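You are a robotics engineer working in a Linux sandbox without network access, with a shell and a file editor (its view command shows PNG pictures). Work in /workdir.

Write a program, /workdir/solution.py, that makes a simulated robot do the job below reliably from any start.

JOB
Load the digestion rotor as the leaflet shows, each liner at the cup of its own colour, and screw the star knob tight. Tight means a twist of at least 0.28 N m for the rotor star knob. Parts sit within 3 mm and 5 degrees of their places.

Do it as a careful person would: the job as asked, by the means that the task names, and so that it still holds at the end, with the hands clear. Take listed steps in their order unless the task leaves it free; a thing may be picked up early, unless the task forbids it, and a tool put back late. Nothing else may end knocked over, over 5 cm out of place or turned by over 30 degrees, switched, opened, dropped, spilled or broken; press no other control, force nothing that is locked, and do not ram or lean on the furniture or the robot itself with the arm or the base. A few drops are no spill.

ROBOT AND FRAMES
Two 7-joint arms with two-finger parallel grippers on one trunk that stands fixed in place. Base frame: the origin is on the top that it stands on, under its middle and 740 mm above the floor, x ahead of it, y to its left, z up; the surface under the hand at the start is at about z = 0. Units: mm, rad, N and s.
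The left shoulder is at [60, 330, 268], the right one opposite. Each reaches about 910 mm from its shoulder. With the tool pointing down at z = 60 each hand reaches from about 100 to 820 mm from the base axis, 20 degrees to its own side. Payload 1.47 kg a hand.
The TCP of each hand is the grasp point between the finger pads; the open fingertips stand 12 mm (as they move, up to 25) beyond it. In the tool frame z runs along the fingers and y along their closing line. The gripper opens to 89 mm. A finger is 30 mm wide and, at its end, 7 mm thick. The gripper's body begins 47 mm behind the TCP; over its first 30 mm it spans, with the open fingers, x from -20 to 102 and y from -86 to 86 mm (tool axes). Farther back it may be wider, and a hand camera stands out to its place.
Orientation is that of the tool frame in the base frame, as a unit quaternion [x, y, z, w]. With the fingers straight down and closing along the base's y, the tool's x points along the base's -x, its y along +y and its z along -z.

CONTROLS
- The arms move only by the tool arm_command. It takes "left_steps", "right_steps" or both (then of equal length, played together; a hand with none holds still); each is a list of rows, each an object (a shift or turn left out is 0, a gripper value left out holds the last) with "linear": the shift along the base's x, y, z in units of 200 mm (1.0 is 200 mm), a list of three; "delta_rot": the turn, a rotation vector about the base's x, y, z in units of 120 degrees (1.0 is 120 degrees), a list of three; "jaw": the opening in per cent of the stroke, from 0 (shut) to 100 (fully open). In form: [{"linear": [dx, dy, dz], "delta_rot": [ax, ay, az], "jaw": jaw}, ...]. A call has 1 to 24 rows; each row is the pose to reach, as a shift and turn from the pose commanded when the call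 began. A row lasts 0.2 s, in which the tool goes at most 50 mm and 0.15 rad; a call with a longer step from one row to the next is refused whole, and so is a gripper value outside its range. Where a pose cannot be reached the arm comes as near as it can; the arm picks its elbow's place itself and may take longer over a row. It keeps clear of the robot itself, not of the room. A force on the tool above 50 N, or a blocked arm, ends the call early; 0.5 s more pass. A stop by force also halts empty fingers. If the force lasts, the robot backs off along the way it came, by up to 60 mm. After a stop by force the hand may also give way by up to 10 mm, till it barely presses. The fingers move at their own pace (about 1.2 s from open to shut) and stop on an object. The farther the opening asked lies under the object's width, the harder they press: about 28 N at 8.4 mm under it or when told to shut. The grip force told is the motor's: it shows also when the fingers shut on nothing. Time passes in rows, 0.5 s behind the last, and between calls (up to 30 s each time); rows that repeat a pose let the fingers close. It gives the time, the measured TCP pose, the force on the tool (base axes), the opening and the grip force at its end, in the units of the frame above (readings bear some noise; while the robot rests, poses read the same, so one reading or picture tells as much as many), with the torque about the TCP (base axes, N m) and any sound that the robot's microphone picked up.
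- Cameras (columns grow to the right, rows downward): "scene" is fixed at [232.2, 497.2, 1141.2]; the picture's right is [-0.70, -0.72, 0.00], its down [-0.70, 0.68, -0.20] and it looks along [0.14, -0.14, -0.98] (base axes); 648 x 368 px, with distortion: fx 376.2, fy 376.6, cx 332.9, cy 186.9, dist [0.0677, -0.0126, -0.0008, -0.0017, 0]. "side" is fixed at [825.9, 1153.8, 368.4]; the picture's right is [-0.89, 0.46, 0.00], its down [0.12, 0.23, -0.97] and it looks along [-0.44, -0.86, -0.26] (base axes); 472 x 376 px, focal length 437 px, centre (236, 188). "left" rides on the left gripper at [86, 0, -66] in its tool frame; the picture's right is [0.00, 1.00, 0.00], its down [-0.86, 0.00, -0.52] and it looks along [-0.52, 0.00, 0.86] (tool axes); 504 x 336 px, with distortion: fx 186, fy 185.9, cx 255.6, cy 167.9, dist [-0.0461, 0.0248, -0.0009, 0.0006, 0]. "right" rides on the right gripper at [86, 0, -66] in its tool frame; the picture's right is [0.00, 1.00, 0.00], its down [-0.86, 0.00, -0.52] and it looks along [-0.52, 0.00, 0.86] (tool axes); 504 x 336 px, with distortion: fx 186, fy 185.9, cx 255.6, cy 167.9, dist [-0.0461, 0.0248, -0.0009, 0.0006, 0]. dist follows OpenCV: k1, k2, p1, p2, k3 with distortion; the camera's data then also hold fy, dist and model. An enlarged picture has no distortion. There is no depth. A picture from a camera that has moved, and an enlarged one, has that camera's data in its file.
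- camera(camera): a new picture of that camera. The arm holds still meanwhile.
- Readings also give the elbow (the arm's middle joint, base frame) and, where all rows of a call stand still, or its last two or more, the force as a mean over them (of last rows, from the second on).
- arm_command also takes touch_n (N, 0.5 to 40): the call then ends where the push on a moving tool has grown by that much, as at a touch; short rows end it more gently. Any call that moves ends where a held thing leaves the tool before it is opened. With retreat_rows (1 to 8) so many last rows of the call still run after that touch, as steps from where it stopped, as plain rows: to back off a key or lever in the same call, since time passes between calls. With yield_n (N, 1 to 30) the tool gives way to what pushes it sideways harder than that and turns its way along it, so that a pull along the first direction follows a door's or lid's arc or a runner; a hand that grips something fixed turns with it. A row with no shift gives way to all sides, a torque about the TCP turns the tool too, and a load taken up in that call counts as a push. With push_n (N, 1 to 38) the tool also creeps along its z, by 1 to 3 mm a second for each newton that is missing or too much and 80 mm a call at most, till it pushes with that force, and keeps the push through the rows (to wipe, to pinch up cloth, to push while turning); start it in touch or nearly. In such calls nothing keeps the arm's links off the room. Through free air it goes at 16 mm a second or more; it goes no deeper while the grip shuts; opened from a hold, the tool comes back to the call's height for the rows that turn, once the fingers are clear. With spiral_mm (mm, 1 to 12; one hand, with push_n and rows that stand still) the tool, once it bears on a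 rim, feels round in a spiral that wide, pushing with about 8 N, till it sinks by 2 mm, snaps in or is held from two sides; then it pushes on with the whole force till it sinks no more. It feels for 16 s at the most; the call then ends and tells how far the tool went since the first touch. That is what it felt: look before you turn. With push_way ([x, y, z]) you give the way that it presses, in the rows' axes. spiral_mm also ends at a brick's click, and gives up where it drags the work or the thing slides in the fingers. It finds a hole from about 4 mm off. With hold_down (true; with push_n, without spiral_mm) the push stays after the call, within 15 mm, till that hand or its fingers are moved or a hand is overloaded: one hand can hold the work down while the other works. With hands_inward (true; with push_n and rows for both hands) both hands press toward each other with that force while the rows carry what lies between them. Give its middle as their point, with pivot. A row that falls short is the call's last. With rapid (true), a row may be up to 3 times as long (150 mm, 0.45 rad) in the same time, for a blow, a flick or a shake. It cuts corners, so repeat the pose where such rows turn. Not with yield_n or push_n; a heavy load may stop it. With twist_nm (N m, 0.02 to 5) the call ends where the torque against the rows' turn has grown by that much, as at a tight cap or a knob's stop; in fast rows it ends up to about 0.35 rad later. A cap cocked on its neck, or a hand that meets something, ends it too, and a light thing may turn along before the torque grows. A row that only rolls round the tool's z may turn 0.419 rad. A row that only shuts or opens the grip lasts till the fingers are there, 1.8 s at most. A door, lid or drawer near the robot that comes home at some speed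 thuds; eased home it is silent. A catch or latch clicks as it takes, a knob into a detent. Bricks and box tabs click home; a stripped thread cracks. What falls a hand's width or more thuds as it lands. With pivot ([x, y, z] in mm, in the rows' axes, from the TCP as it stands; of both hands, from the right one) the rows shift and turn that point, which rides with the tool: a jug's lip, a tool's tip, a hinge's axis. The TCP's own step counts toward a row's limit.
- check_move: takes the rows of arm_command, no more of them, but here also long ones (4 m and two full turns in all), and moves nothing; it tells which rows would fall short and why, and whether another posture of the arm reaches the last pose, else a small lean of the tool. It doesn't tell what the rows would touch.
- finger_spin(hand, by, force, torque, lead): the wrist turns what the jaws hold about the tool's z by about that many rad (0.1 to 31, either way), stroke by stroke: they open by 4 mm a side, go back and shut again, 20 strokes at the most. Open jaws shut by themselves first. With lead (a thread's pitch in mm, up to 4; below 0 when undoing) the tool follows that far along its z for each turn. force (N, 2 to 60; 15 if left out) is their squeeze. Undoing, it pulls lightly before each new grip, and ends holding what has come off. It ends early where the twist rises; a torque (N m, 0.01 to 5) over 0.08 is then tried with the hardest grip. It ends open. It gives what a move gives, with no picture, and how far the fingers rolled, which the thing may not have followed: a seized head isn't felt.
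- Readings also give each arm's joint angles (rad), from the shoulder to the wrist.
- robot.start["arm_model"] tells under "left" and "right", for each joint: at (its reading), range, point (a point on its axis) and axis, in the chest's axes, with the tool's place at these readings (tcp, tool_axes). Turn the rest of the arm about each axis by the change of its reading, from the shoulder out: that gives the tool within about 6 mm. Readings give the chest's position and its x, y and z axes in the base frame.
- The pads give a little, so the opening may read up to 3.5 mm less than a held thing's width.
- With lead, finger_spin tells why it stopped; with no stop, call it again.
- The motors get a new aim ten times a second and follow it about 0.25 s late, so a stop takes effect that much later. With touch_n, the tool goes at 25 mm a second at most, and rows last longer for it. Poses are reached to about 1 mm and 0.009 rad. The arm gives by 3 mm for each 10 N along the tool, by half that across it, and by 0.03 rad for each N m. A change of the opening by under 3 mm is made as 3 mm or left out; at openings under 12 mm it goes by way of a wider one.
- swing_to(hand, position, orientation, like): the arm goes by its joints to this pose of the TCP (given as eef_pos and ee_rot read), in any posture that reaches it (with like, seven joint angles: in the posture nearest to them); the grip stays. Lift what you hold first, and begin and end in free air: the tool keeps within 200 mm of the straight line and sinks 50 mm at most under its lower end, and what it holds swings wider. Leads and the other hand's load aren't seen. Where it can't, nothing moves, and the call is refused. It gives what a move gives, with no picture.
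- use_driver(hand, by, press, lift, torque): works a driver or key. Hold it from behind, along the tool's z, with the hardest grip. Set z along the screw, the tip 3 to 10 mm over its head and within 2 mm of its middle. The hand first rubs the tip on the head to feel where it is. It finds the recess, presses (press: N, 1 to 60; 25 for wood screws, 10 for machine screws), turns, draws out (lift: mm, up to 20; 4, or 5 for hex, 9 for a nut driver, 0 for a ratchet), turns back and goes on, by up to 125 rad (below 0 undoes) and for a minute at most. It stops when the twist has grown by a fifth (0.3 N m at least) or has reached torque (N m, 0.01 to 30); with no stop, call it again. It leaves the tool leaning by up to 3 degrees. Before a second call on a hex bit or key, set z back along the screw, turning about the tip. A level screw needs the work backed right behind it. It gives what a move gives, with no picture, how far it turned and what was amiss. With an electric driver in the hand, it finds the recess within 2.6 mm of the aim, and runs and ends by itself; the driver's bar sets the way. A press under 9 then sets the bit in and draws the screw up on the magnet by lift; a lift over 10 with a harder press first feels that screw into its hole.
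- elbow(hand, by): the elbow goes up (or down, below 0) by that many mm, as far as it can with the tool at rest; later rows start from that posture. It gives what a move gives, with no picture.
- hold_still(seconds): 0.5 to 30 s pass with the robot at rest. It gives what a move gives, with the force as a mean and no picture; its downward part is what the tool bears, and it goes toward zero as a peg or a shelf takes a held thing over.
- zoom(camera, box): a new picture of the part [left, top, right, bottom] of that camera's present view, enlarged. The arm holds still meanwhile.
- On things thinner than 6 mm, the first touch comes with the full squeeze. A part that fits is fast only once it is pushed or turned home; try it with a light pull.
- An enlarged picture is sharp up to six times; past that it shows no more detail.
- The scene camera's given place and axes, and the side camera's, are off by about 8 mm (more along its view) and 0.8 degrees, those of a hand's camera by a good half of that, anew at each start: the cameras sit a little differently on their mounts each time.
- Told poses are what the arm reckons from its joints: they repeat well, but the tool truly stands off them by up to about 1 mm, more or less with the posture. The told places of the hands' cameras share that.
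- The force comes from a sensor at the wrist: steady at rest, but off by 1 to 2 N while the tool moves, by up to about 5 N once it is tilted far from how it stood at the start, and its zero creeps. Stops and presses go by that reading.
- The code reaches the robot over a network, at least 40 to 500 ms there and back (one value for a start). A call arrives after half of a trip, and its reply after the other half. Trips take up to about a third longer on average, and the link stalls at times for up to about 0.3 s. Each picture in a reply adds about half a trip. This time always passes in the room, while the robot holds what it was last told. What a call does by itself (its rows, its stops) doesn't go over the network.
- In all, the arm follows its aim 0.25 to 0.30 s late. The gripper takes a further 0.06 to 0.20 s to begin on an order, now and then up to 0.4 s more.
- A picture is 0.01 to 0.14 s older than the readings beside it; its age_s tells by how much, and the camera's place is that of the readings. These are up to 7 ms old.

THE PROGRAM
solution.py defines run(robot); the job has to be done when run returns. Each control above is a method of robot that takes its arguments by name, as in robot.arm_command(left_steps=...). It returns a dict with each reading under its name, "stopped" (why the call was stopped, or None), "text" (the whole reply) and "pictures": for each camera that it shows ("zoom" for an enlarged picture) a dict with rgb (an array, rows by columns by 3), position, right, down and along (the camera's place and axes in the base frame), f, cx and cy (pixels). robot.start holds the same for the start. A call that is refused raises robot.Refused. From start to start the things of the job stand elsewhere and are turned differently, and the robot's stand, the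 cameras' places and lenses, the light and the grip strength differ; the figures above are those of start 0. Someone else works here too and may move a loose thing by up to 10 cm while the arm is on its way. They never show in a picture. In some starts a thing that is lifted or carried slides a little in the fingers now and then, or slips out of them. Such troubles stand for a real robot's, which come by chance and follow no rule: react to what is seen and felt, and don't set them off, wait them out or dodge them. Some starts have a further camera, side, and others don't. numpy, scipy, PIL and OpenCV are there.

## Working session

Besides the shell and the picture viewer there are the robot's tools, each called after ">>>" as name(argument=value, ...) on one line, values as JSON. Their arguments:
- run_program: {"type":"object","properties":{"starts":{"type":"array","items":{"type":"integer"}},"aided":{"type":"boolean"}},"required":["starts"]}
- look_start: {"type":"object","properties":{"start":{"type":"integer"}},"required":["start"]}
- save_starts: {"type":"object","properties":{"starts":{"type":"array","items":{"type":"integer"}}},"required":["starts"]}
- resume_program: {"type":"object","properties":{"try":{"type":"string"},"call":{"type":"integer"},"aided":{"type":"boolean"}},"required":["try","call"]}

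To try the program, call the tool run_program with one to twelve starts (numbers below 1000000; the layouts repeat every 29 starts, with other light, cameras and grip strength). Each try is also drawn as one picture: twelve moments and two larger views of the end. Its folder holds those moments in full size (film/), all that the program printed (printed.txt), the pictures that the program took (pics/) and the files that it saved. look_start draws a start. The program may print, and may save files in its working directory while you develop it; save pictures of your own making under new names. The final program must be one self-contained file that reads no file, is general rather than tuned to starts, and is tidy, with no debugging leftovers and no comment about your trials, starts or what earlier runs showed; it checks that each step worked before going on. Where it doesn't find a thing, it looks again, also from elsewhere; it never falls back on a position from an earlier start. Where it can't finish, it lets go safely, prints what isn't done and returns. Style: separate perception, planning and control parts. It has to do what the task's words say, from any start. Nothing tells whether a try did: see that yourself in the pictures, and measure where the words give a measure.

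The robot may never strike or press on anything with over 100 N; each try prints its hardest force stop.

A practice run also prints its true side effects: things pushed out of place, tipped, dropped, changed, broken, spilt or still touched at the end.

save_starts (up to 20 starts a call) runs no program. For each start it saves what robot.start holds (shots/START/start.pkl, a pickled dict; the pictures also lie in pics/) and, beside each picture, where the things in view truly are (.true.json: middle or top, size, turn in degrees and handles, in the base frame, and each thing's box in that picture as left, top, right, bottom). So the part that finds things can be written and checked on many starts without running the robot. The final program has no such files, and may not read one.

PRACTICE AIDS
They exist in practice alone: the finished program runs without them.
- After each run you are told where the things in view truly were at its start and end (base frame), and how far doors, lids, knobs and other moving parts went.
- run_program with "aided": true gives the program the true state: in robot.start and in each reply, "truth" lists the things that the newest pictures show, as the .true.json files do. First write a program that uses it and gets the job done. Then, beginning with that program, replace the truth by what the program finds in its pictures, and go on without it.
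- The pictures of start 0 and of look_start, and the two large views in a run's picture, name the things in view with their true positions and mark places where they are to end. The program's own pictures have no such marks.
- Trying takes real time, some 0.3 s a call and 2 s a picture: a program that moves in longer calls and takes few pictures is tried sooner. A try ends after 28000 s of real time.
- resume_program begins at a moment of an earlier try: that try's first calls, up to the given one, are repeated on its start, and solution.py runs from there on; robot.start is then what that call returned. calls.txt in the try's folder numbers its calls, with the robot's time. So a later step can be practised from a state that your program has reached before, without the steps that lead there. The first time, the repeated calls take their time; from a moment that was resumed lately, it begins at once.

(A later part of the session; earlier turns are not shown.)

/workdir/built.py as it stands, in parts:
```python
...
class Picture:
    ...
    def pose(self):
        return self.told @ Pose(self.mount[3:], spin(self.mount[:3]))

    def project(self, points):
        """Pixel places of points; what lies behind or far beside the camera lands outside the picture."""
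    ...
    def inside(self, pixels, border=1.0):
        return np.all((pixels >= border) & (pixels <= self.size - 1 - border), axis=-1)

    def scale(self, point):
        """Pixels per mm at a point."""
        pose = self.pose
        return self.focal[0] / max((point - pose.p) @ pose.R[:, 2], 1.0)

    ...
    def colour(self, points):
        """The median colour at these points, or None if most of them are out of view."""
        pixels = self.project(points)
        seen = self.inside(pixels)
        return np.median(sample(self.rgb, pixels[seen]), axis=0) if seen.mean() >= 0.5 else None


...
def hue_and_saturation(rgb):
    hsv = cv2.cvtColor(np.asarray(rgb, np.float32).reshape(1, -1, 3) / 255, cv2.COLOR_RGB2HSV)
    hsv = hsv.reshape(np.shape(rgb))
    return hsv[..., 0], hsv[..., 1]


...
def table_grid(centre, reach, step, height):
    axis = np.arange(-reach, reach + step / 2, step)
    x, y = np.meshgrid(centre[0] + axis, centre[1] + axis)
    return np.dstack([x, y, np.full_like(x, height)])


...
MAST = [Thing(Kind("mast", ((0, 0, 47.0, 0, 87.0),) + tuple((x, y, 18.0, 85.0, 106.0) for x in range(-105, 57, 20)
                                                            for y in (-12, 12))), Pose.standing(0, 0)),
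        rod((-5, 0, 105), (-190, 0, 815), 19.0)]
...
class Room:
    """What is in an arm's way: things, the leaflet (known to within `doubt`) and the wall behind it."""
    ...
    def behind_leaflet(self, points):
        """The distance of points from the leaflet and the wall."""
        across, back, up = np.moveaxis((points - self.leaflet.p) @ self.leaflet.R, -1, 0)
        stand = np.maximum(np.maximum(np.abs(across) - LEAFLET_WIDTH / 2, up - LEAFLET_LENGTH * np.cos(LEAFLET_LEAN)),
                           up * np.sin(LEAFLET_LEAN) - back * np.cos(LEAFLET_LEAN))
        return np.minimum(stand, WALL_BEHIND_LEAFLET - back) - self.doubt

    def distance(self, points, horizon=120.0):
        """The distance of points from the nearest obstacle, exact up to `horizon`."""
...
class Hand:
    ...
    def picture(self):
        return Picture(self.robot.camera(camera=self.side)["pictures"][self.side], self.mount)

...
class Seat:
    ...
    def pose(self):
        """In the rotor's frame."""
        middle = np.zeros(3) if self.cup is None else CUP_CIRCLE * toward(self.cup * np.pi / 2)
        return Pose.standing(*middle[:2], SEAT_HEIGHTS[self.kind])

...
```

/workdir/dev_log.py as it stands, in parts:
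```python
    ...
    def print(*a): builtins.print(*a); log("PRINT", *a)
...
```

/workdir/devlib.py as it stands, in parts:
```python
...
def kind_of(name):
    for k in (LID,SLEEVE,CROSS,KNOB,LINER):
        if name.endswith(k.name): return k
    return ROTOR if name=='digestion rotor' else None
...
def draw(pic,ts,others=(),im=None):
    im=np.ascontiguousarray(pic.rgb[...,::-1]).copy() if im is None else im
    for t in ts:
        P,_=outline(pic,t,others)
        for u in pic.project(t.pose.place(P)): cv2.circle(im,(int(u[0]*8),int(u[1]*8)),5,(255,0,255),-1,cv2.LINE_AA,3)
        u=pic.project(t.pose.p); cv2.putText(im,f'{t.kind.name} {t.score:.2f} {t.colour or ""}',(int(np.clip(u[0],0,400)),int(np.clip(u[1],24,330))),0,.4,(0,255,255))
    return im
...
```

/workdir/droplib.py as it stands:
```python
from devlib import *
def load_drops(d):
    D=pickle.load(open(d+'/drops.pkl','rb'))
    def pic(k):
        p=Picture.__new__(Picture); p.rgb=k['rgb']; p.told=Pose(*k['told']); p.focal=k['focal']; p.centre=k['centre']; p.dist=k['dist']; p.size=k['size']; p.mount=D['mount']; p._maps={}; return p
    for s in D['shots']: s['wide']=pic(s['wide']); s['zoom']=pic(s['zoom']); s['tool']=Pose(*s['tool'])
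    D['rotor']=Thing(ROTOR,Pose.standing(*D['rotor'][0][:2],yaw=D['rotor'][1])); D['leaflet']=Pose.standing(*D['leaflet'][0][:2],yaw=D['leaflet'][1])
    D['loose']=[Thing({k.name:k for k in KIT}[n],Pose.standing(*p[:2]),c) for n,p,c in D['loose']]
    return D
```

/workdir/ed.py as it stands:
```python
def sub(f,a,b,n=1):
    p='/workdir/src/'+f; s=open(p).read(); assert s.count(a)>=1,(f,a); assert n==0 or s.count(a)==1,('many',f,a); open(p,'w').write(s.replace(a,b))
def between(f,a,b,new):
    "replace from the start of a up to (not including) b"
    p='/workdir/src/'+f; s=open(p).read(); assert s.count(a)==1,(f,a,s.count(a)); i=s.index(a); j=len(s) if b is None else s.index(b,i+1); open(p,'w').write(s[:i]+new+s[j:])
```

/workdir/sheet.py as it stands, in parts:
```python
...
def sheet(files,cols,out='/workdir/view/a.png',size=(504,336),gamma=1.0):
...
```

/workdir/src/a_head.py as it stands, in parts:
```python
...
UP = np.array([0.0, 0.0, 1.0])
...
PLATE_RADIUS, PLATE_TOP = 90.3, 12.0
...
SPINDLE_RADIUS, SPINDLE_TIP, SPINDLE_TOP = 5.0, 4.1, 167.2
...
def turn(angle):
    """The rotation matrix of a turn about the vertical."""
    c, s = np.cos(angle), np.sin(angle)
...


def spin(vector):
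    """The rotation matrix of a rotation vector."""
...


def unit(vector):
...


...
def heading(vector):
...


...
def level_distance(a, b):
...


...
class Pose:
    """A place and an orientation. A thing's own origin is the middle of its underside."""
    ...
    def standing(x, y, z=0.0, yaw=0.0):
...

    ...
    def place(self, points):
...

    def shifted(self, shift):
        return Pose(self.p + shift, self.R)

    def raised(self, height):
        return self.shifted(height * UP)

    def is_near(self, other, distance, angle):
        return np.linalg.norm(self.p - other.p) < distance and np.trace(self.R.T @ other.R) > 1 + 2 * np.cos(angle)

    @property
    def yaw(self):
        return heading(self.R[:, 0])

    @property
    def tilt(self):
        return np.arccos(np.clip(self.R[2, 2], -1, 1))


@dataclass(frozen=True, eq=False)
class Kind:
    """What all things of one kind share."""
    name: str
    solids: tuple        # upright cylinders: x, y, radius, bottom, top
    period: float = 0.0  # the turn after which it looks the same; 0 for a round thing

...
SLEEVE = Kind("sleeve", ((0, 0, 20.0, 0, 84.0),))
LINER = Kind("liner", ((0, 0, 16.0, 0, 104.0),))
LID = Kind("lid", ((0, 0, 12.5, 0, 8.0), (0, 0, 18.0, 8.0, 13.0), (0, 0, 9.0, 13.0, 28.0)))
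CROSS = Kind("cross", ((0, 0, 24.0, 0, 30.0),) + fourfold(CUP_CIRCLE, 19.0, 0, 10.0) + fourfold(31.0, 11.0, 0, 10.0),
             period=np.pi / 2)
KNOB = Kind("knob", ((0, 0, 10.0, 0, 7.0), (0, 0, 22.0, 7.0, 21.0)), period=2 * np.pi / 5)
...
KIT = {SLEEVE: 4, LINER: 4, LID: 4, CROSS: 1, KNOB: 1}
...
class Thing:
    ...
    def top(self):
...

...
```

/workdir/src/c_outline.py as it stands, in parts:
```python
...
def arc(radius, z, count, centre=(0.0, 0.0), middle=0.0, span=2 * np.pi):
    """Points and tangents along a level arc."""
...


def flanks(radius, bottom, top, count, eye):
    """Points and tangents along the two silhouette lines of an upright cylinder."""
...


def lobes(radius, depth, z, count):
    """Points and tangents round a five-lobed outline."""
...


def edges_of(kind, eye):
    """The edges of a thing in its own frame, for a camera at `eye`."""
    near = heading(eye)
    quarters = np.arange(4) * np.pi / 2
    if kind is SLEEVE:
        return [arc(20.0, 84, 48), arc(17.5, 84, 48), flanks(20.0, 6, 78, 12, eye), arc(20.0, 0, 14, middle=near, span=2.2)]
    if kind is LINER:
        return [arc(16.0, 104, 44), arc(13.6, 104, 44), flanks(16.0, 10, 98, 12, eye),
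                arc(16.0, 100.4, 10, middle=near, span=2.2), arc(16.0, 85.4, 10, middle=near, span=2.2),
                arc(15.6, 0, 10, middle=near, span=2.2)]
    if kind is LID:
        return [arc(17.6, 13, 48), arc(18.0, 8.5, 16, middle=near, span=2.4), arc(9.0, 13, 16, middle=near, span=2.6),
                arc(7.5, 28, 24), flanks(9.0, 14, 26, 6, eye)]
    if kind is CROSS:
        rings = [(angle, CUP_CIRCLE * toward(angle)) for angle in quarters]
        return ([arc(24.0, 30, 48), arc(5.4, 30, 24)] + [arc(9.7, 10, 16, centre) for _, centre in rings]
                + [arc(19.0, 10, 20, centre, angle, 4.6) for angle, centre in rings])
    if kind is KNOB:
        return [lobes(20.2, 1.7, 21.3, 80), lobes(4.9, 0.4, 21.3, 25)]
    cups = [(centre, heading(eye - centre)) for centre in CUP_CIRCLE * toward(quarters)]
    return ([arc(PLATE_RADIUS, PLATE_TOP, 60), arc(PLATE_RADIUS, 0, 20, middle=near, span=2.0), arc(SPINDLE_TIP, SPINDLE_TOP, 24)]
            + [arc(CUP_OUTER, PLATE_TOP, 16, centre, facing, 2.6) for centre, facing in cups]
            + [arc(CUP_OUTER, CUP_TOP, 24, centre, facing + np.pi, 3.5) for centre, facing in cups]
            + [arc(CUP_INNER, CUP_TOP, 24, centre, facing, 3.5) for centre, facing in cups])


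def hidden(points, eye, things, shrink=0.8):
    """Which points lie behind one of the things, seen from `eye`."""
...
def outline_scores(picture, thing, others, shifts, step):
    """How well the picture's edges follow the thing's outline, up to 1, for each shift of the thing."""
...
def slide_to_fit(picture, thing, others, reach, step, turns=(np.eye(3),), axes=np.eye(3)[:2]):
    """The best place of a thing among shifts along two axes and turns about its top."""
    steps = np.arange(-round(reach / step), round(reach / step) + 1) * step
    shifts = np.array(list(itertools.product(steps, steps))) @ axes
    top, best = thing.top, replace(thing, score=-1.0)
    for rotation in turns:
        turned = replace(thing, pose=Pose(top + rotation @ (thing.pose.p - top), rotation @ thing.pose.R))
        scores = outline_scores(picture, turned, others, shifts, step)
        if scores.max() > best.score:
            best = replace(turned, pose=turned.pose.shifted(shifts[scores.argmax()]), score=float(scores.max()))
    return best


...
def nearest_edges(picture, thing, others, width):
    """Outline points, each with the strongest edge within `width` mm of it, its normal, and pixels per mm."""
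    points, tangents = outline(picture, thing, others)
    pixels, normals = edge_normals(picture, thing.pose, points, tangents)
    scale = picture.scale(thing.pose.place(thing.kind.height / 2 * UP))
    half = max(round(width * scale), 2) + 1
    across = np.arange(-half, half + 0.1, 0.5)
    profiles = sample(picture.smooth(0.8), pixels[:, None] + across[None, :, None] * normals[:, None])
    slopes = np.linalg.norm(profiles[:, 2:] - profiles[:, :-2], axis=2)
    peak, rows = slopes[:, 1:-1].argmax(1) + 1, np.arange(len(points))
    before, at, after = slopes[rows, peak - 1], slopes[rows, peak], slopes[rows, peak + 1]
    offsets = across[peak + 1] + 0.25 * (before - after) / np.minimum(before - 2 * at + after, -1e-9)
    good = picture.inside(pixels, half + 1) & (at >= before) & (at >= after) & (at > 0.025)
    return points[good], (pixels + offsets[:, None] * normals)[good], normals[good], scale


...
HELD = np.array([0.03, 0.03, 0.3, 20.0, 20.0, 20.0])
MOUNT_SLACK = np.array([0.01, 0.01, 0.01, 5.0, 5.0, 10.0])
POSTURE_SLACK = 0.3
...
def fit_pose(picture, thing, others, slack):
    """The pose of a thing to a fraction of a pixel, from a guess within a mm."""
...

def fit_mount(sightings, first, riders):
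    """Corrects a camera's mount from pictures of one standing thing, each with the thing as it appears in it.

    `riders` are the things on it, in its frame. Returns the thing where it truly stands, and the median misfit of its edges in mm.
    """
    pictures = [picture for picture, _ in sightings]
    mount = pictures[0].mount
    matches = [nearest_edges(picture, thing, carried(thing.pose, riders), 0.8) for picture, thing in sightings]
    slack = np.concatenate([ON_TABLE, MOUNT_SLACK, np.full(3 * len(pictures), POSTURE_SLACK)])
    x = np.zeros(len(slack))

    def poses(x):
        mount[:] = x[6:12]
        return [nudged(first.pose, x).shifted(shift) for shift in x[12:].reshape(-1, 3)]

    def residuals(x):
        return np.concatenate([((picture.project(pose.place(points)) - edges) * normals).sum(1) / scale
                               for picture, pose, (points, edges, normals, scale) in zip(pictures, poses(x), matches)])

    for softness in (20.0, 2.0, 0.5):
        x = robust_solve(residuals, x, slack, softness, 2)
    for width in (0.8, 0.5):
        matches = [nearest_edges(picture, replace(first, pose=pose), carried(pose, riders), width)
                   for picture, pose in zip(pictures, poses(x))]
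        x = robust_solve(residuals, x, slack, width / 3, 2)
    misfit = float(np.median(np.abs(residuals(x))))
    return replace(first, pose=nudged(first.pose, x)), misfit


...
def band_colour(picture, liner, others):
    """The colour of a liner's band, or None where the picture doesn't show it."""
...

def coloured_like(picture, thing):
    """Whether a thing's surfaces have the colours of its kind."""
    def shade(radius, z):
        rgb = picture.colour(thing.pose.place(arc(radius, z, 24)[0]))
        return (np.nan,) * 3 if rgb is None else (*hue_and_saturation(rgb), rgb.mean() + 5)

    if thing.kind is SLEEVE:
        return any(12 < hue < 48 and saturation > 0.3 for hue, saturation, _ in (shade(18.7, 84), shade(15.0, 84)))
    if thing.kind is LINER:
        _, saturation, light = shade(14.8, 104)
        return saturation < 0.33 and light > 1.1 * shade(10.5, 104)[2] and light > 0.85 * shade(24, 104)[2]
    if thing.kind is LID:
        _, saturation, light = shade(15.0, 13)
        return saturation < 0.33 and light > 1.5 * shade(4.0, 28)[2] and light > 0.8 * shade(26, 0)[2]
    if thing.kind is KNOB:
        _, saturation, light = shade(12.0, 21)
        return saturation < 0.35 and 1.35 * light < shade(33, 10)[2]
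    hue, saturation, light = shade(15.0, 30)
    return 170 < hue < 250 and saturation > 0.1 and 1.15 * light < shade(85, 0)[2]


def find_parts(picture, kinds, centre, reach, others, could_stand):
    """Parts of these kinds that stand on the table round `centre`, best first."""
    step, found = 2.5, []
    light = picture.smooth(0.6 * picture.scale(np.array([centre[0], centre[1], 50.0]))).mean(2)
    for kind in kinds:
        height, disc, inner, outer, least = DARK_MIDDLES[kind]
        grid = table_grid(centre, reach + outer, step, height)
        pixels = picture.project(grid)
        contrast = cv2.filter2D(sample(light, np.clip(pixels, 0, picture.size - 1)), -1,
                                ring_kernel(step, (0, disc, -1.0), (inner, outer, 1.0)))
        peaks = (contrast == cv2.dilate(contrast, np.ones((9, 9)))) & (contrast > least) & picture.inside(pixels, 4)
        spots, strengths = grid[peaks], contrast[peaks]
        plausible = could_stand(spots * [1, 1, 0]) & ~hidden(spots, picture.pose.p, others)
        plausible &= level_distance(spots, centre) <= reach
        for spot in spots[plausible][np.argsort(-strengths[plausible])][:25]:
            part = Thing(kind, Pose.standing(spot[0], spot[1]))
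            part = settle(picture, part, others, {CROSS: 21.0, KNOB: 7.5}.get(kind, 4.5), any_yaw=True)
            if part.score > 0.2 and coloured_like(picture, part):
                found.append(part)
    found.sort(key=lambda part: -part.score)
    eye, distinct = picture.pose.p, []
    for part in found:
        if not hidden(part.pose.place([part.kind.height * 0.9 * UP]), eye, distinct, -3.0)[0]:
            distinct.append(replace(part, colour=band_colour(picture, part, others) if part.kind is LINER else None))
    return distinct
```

View /workdir/view/a.png

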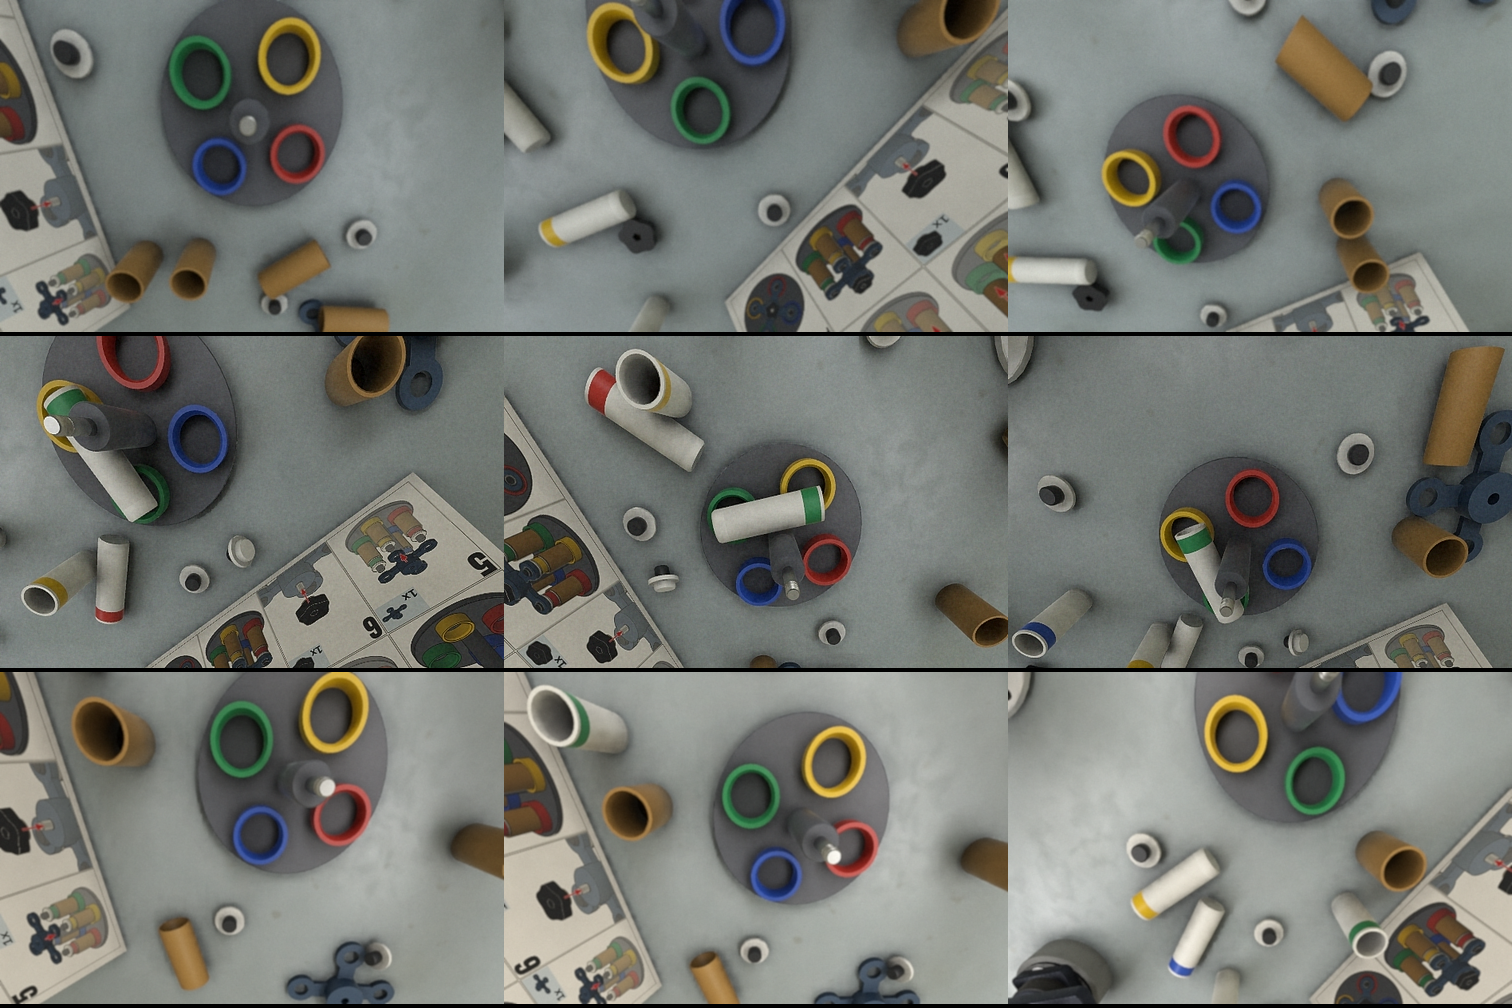

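```bash
cd /workdir && python3 - <<'EOF'
from ed import *
sub('a_head.py','''    @property
    def ball(self):''','''    @property
    def middle(self):
        return self.pose.place(self.kind.height / 2 * UP)

    @property
    def stands(self):
        """Whether it stands upright on the table."""
        return self.pose.tilt < 0.01 and abs(self.pose.p[2]) < 2.0

    @property
    def toppled(self):
        return self.pose.tilt > 0.6

    @property
    def ball(self):''')
between('c_outline.py','def edges_of(kind, eye):','    if kind is CROSS:','''def edges_of(kind, eye):
    """The edges of a thing in its own frame, hidden ones included, for a camera at `eye`."""
    quarters = np.arange(4) * np.pi / 2
    if kind is SLEEVE:
        return [arc(20.0, 84, 48), arc(17.5, 84, 48), flanks(20.0, 6, 78, 14, eye), arc(20.0, 0, 36), arc(17.5, 0, 36)]
    if kind is LINER:
        return [arc(16.0, 104, 44), arc(13.6, 104, 44), flanks(16.0, 10, 98, 14, eye),
                arc(16.0, 100.4, 24), arc(16.0, 85.4, 24), arc(15.6, 0, 26)]
    if kind is LID:
        return [arc(17.6, 13, 48), arc(18.0, 8.5, 36), arc(9.0, 13, 32), arc(7.5, 28, 24), flanks(9.0, 14, 26, 6, eye),
                arc(12.3, 0, 28), flanks(12.5, 1, 7, 3, eye)]
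''')
sub('c_outline.py','''        return [lobes(20.2, 1.7, 21.3, 80), lobes(4.9, 0.4, 21.3, 25)]
''','''        top = [lobes(20.2, 1.7, 21.3, 80), lobes(4.9, 0.4, 21.3, 25)]
        return top if unit(eye)[2] > 0.5 else top + [lobes(20.2, 1.7, 7, 80), arc(10.0, 0, 30), flanks(20.2, 8, 20, 8, eye)]
''')
sub('c_outline.py','arc(PLATE_RADIUS, 0, 20, middle=near, span=2.0), arc(SPINDLE_TIP','arc(PLATE_RADIUS, 0, 20, middle=heading(eye), span=2.0),\n             arc(SPINDLE_TIP')
sub('c_outline.py','''"""The best place of a thing among shifts along two axes and turns about its top."""''','''"""The best place of a thing among shifts along two axes and turns about its middle."""''')
sub('c_outline.py','''    top, best = thing.top, replace(thing, score=-1.0)
    for rotation in turns:
        turned = replace(thing, pose=Pose(top + rotation @ (thing.pose.p - top), rotation @ thing.pose.R))''','''    middle, best = thing.middle, replace(thing, score=-1.0)
    for rotation in turns:
        turned = replace(thing, pose=Pose(middle + rotation @ (thing.pose.p - middle), rotation @ thing.pose.R))''')
sub('c_outline.py','picture.scale(thing.pose.place(thing.kind.height / 2 * UP))','picture.scale(thing.middle)')
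sub('c_outline.py','''MOUNT_SLACK =''','''FREE = np.array([0.3, 0.3, 0.3, 20.0, 20.0, 20.0])
MOUNT_SLACK =''')
sub('c_outline.py','''def fit_mount(''','''def settle_freely(picture, part, others, reach):
    """The pose of a part that may lie any way and at any height, from a rough guess."""
    across = picture.pose.R.T[:2]
    for step in (4.0, 3.0, 2.0, 1.5, 1.0, 0.7):
        angle = step / np.hypot(part.kind.height / 2, part.kind.radius) * 1.5
        twists = (-angle, 0, angle) if part.kind.period else (0,)
        turns = [spin(part.pose.R @ vector) for vector in itertools.product((-angle, 0, angle), (-angle, 0, angle), twists)]
        ray = unit(part.middle - picture.pose.p)
        part = max((slide_to_fit(picture, replace(part, pose=part.pose.shifted(depth * ray)), others, reach, step, turns, across)
                    for depth in (-5 * step, 0, 5 * step)), key=lambda found: found.score)
        reach = step
    return fit_pose(picture, part, others, FREE)


def fit_mount(''')
between('c_outline.py','def coloured_like(picture, thing):','def find_parts','''def coloured_like(picture, thing):
    """Whether a thing's surfaces have the colours of its kind."""
    def shade(radius, *heights):
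        points = thing.pose.place(np.vstack([arc(radius, z, 24)[0] for z in heights]))
        points = points[~hidden(points, picture.pose.p, [thing])]
        rgb = picture.colour(points) if len(points) > 5 else None
        return (np.nan,) * 3 if rgb is None else (*hue_and_saturation(rgb), rgb.mean() + 5)

    if thing.kind is SLEEVE:
        shades = [shade(20.0, 14, 28), shade(20.0, 56, 70)] if thing.toppled else [shade(18.7, 84), shade(15.0, 84)]
        return (all if thing.toppled else any)(12 < hue < 48 and saturation > 0.3 for hue, saturation, _ in shades)
    if thing.kind is LINER and thing.toppled:
        return shade(16.0, 20, 45, 70)[1] < 0.25 and band_colour(picture, thing, []) is not None
    if thing.kind is LINER:
        _, saturation, light = shade(14.8, 104)
        return saturation < 0.33 and light > 1.1 * shade(10.5, 104)[2] and light > 0.85 * shade(24, 104)[2]
    if thing.kind is LID:
        _, saturation, light = shade(15.0, 8, 13) if abs(thing.pose.tilt - np.pi / 2) > 0.9 else shade(18.0, 9.5, 11.5)
        darkest = np.nanmin([shade(4.0, 28)[2], shade(9.0, 20, 25)[2], np.inf])
        return saturation < 0.33 and not 1.5 * darkest < np.inf > 1.5 * darkest > light and light > 0.8 * shade(28, 6)[2]
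    if thing.kind is KNOB:
        _, saturation, light = shade(14.0, 7, 21) if abs(thing.pose.tilt - np.pi / 2) > 0.9 else shade(21.5, 11, 17)
        return saturation < 0.35 and 1.35 * light < shade(33, 10)[2]
    hue, saturation, light = shade(15.0, 30)
    return 170 < hue < 250 and saturation > 0.1 and 1.15 * light < shade(85, 0)[2]


''')
sub('c_outline.py','''        darkest = np.nanmin([shade(4.0, 28)[2], shade(9.0, 20, 25)[2], np.inf])
        return saturation < 0.33 and not 1.5 * darkest < np.inf > 1.5 * darkest > light and light > 0.8 * shade(28, 6)[2]''','''        dark = np.nan_to_num(np.fmin(shade(4.0, 28)[2], shade(9.0, 20, 25)[2]))
        return saturation < 0.33 and light > 1.5 * dark and light > 0.8 * shade(28, 6)[2]''')
open('src/c_outline.py','a').write('''

# ---- Finding parts that have fallen ---------------------------------------------------

RESTS = {  # how a part may lie on the table: tilt in degrees, height of its middle
    SLEEVE: ((90, 20), (90, 50)), LINER: ((90, 16), (90, 48)), LID: ((0, 26), (55, 17), (120, 14), (180, 14)),
    KNOB: ((0, 22), (90, 20), (180, 11)), CROSS: ((0, 22), (15, 30))}
PERCHES = tuple(itertools.product(range(0, 181, 30), (40, 90, 140, 185)))   # and on the rotor
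TILE = 80.0


def tilted_turns(kind, tilt, step):
    """Orientations with this tilt, between which no point of a part moves by more than a few steps."""
    angle = 2.5 * step / np.hypot(kind.height / 2, kind.radius)
    azimuths = np.linspace(0, 2 * np.pi, int(2 * np.pi * np.sin(tilt) / angle) + 1, endpoint=False)
    twists = np.arange(0, kind.period, angle) if kind is CROSS else [0.0]
    return [turn(azimuth) @ spin([0.0, tilt, 0.0]) @ turn(twist) for azimuth in azimuths for twist in twists]


def find_fallen(picture, kind, centre, reach, rests, could_lie):
    """Rough poses of a part that lies round `centre` in one of these ways, best first."""
    step = 4.0 if kind.height > 50 or kind is CROSS else 2.7
    shifts = table_grid((0, 0), TILE / 2 - step / 2, step, 0.0).reshape(-1, 3)
    tiles = table_grid(centre, TILE * (reach // TILE), TILE, 0.0).reshape(-1, 3)
    found = []
    for tile, (tilt, height) in itertools.product(tiles[level_distance(tiles, centre) <= reach], rests):
        middle = tile + height * UP
        free = shifts[picture.inside(picture.project(middle + shifts), 6) & could_lie(middle + shifts)]
        if len(free) == 0 or kind is SLEEVE and tilt > 90 or kind is CROSS and tilt > 60:
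            continue
        for R in tilted_turns(kind, np.radians(tilt), step):
            part = Thing(kind, Pose(middle - R @ (kind.height / 2 * UP), R))
            scores = outline_scores(picture, part, [], free, step)
            found.append(replace(part, pose=part.pose.shifted(free[scores.argmax()]), score=float(scores.max())))
    hints = []
    for part in sorted(found, key=lambda part: -part.score)[:400]:
        alike = [hint for hint in hints if np.linalg.norm(hint.middle - part.middle) < 25]
        if len(alike) < 2 and all(hint.pose.R[:, 2] @ part.pose.R[:, 2] < 0.85 for hint in alike) and coloured_like(picture, part):
            hints.append(part)
    return hints
''')
EOF
cat > t_fall.py <<'EOF'
from droplib import *
import sys,time
K={k.name:k for k in KIT}
for n in sys.argv[1:]:
    D=load_drops(f'runs/020_start{n}')
    T=[t for t in D['truth'] if kind_of(t['name']) in KIT and (t['tilt']>3 or t['foot_top_z'][0]>2)]
    for t in T: print(t['name'],t['centre'],t['tilt'])
    known=[D['rotor']]+[Thing(kind_of(t['name']),Pose.standing(*t['centre'][:2],yaw=np.radians(t['yaw']+45))) for t in D['truth'] if kind_of(t['name']) in KIT and t not in T]
    room=Room(known+MAST,D['leaflet'],6.)
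    for t in T:
        kind=kind_of(t['name']); c=np.array(t['centre'])
        shots=[s for s in D['shots'] if s['zoom'].inside(s['zoom'].project(c),30)][:3]
        for s in shots:
            p=s['zoom']; t0=time.time(); eye=p.pose.p
            could=lambda m:(room.distance(m,30.)>5)&~hidden(m,eye,room.things)&(room.behind_leaflet(np.linspace(m,eye,12)).min(0)>-6)
            H=find_fallen(p,kind,s['spot'],240,RESTS[kind],could); t1=time.time()
            out=[]
            for h in H[:4]:
                f=settle_freely(p,h,room.things,8.); out.append('%.2f>%.2f%s d%.0f t%.0f'%(h.score,f.score,'' if coloured_like(p,f) else 'X',np.linalg.norm(f.middle-c),np.degrees(f.pose.tilt)))
            print('  ',t['name'][:12],len(H),out,'%.0fs+%.0fs'%(t1-t0,time.time()-t1),flush=True)
EOF
(python3 t_fall.py 1 > /tmp/a.txt 2>&1 &); python3 t_fall.py 3 15 > /tmp/b.txt 2>&1; cat /tmp/a.txt /tmp/b.txt
```

```text
pressure sleeve [434.0, 339.0, 20.0] 90
yellow banded liner [189.0, 40.0, 16.0] 90
green banded liner [141.0, 166.0, 16.0] 90
pressure sleeve [439.0, 450.0, 30.0] 90
   pressure sle 9 ['0.74>0.79 d1 t93', '0.73>0.78 d0 t87', '0.63>0.79 d0 t93', '0.58>0.78 d1 t87'] 5s+2s
   pressure sle 7 ['0.64>0.75 d3 t88', '0.60>0.75 d3 t92', '0.59>0.75 d2 t88', '0.57>0.50 d47 t90'] 5s+2s
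   pressure sle 8 ['0.67>0.82 d2 t82', '0.64>0.83 d2 t98', '0.63>0.82 d2 t82', '0.60>0.83 d2 t98'] 6s+2s
   yellow bande 9 ['0.69>0.78 d6 t87', '0.62>0.77 d1 t89', '0.43>0.52X d175 t101', '0.42>0.93 d243 t86'] 4s+2s
   yellow bande 27 ['0.63>0.77 d17 t101', '0.53>0.76 d21 t96', '0.49>0.00 d210 t83', '0.45>0.68 d404 t91'] 5s+2s
   yellow bande 34 ['0.64>0.58 d135 t93', '0.61>0.77 d2 t89', '0.55>0.61 d339 t91', '0.54>0.61 d407 t90'] 6s+2s
   green banded 27 ['0.63>0.77 d130 t101', '0.53>0.76 d144 t96', '0.49>0.00 d193 t83', '0.45>0.68 d431 t91'] 5s+2s
   green banded 34 ['0.64>0.58 d8 t93', '0.61>0.77 d134 t89', '0.55>0.61 d344 t91', '0.54>0.61 d415 t90'] 6s+2s
   green banded 31 ['0.59>0.53 d337 t85', '0.56>0.90 d237 t85', '0.51>0.59 d13 t98', '0.48>0.48X d374 t90'] 5s+2s
   pressure sle 8 ['0.67>0.82 d111 t82', '0.64>0.83 d111 t98', '0.63>0.82 d111 t82', '0.60>0.83 d111 t98'] 5s+2s
   pressure sle 14 ['0.64>0.80 d2 t88', '0.63>0.52 d233 t90', '0.62>0.58 d235 t90', '0.62>0.77 d3 t105'] 6s+2s
   pressure sle 9 ['0.70>0.81 d111 t98', '0.70>0.80 d111 t82', '0.64>0.87 d48 t107', '0.62>0.82 d47 t72'] 6s+2s
red banded liner [299.0, 37.0, 16.0] 90
pressure sleeve [157.0, 395.0, 20.0] 90
pressure sleeve [499.0, 378.0, 20.0] 90
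green banded liner [319.0, 171.0, 52.0] 90
liner lid [445.0, 93.0, 14.0] 124
   red banded l 24 ['0.64>0.74 d2 t88', '0.49>0.73 d2 t88', '0.44>0.51 d148 t94', '0.40>0.48 d314 t90'] 4s+2s
   red banded l 26 ['0.55>0.63 d145 t105', '0.53>0.72 d3 t93', '0.49>0.43X d303 t90', '0.48>0.55 d165 t71'] 5s+2s
   red banded l 20 ['0.64>0.80 d141 t93', '0.60>0.53 d387 t90', '0.55>0.72 d14 t95', '0.55>0.54 d385 t90'] 6s+2s
   pressure sle 4 ['0.69>0.80 d3 t86', '0.63>0.78 d3 t94', '0.52>0.78 d3 t94', '0.51>0.80 d3 t86'] 6s+2s
   pressure sle 4 ['0.55>0.66 d13 t81', '0.54>0.69 d20 t94', '0.38>0.65 d490 t96', '0.37>0.59 d493 t84'] 5s+2s
   pressure sle 4 ['0.58>0.66 d18 t77', '0.50>0.66 d20 t94', '0.41>0.69 d479 t97', '0.39>0.64 d488 t86'] 6s+2s
   pressure sle 4 ['0.73>0.87 d1 t90', '0.72>0.87 d2 t91', '0.60>0.87 d2 t90', '0.56>0.87 d1 t90'] 5s+2s
   pressure sle 6 ['0.63>0.75 d1 t88', '0.61>0.68 d1 t92', '0.45>0.65 d1 t94', '0.42>0.74 d1 t88'] 5s+2s
   pressure sle 4 ['0.65>0.80 d2 t97', '0.61>0.79 d2 t83', '0.56>0.80 d2 t97', '0.55>0.78 d1 t83'] 5s+2s
   green banded 34 ['0.56>0.66 d270 t90', '0.55>0.71 d288 t90', '0.53>0.38X d31 t91', '0.53>0.56X d300 t71'] 5s+2s
   green banded 34 ['0.58>0.68 d251 t90', '0.55>0.68 d292 t90', '0.55>0.66 d288 t90', '0.53>0.70 d257 t90'] 6s+2s
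   green banded 24 ['0.64>0.74 d141 t88', '0.49>0.73 d141 t88', '0.44>0.51 d199 t94', '0.40>0.48 d229 t90'] 4s+2s
   liner lid 37 ['0.48>0.65 d4 t134', '0.43>0.51 d8 t146', '0.38>0.93 d242 t21', '0.29>0.00X d458 t78'] 7s+2s
   liner lid 28 ['0.64>0.77X d8 t149', '0.61>0.66X d10 t152', '0.49>0.53 d146 t56', '0.48>0.85 d88 t4'] 8s+2s
   liner lid 34 ['0.72>0.68 d30 t175', '0.49>0.43 d163 t159', '0.48>0.48X d194 t110', '0.38>0.57 d266 t120'] 5s+2s
yellow banded liner [179.0, 93.0, 16.0] 90
liner lid [406.0, 439.0, 17.0] 53
pressure sleeve [556.0, 249.0, 20.0] 90
pressure sleeve [733.0, 81.0, 20.0] 90
blue banded liner [182.0, 23.0, 16.0] 90
   yellow bande 25 ['0.68>0.80 d19 t93', '0.62>0.80 d14 t93', '0.55>0.80 d232 t91', '0.54>0.58 d251 t90'] 5s+2s
   yellow bande 24 ['0.66>0.67 d5 t94', '0.53>0.82X d189 t92', '0.52>0.76 d12 t93', '0.51>0.32X d187 t90'] 5s+2s
   yellow bande 28 ['0.62>0.66 d65 t95', '0.60>0.72 d17 t79', '0.51>0.66 d64 t95', '0.51>0.70 d6 t96'] 5s+2s
   liner lid 32 ['0.65>0.90X d128 t74', '0.50>0.51 d5 t41', '0.48>0.42 d151 t60', '0.47>0.58 d63 t130'] 5s+2s
   liner lid 27 ['0.62>0.67 d2 t39', '0.58>0.65 d66 t136', '0.50>0.38 d125 t59', '0.46>0.84X d184 t26'] 5s+2s
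   liner lid 26 ['0.63>0.45X d103 t25', '0.60>0.56X d122 t21', '0.57>0.68X d112 t16', '0.57>0.85 d218 t32'] 7s+2s
   pressure sle 4 ['0.81>0.88 d6 t91', '0.80>0.89 d6 t89', '0.69>0.88 d5 t91', '0.68>0.89 d6 t89'] 4s+2s
   pressure sle 6 ['0.50>0.65 d5 t84', '0.44>0.65 d5 t84', '0.43>0.57 d13 t96', '0.38>0.58 d6 t96'] 5s+2s
   pressure sle 4 ['0.66>0.82 d4 t89', '0.65>0.82 d4 t89', '0.64>0.82 d4 t91', '0.64>0.69 d6 t103'] 4s+2s
   pressure sle 4 ['0.66>0.82 d245 t89', '0.65>0.82 d245 t89', '0.64>0.82 d245 t91', '0.64>0.69 d244 t103'] 4s+2s
   blue banded  24 ['0.66>0.67 d70 t94', '0.53>0.82X d229 t92', '0.52>0.76 d71 t93', '0.51>0.32X d250 t90'] 5s+2s
   blue banded  28 ['0.62>0.66 d11 t95', '0.60>0.72 d68 t79', '0.51>0.66 d11 t95', '0.51>0.70 d72 t96'] 5s+2s
   blue banded  34 ['0.61>0.70 d68 t96', '0.57>0.66 d237 t72', '0.54>0.76 d3 t90', '0.51>0.70 d68 t96'] 5s+2s
```

```bash
cd /workdir && cat > t_fall2.py <<'EOF'
from droplib import *
import sys,time
ims=[]
for n,kind,target,k in ((1,LINER,(189,40,16),2),(3,LINER,(319,171,52),0),(15,LID,(406,439,17),0),(3,LID,(445,93,14),1)):
    D=load_drops(f'runs/020_start{n}')
    T=[t for t in D['truth'] if kind_of(t['name']) in KIT and (t['tilt']>3 or t['foot_top_z'][0]>2)]
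    known=[D['rotor']]+[Thing(kind_of(t['name']),Pose.standing(*t['centre'][:2],yaw=np.radians(t['yaw']+45))) for t in D['truth'] if kind_of(t['name']) in KIT and t not in T]
    room=Room(known+MAST,D['leaflet'],6.); c=np.array(target,float)
    s=[s for s in D['shots'] if s['zoom'].inside(s['zoom'].project(c),30)][k]; p=s['zoom']; eye=p.pose.p
    could=lambda m:(room.distance(m,30.)>5)&~hidden(m,eye,room.things)&(room.behind_leaflet(np.linspace(m,eye,12)).min(0)>-6)
    H=find_fallen(p,kind,s['spot'],240,RESTS[kind],could)
    ims.append(draw(p,[settle_freely(p,h,room.things,8.) for h in H[:5]],room.things))
sheet(ims,2,size=(756,504))
EOF
python3 t_fall2.py
```

```text
(no output)
```

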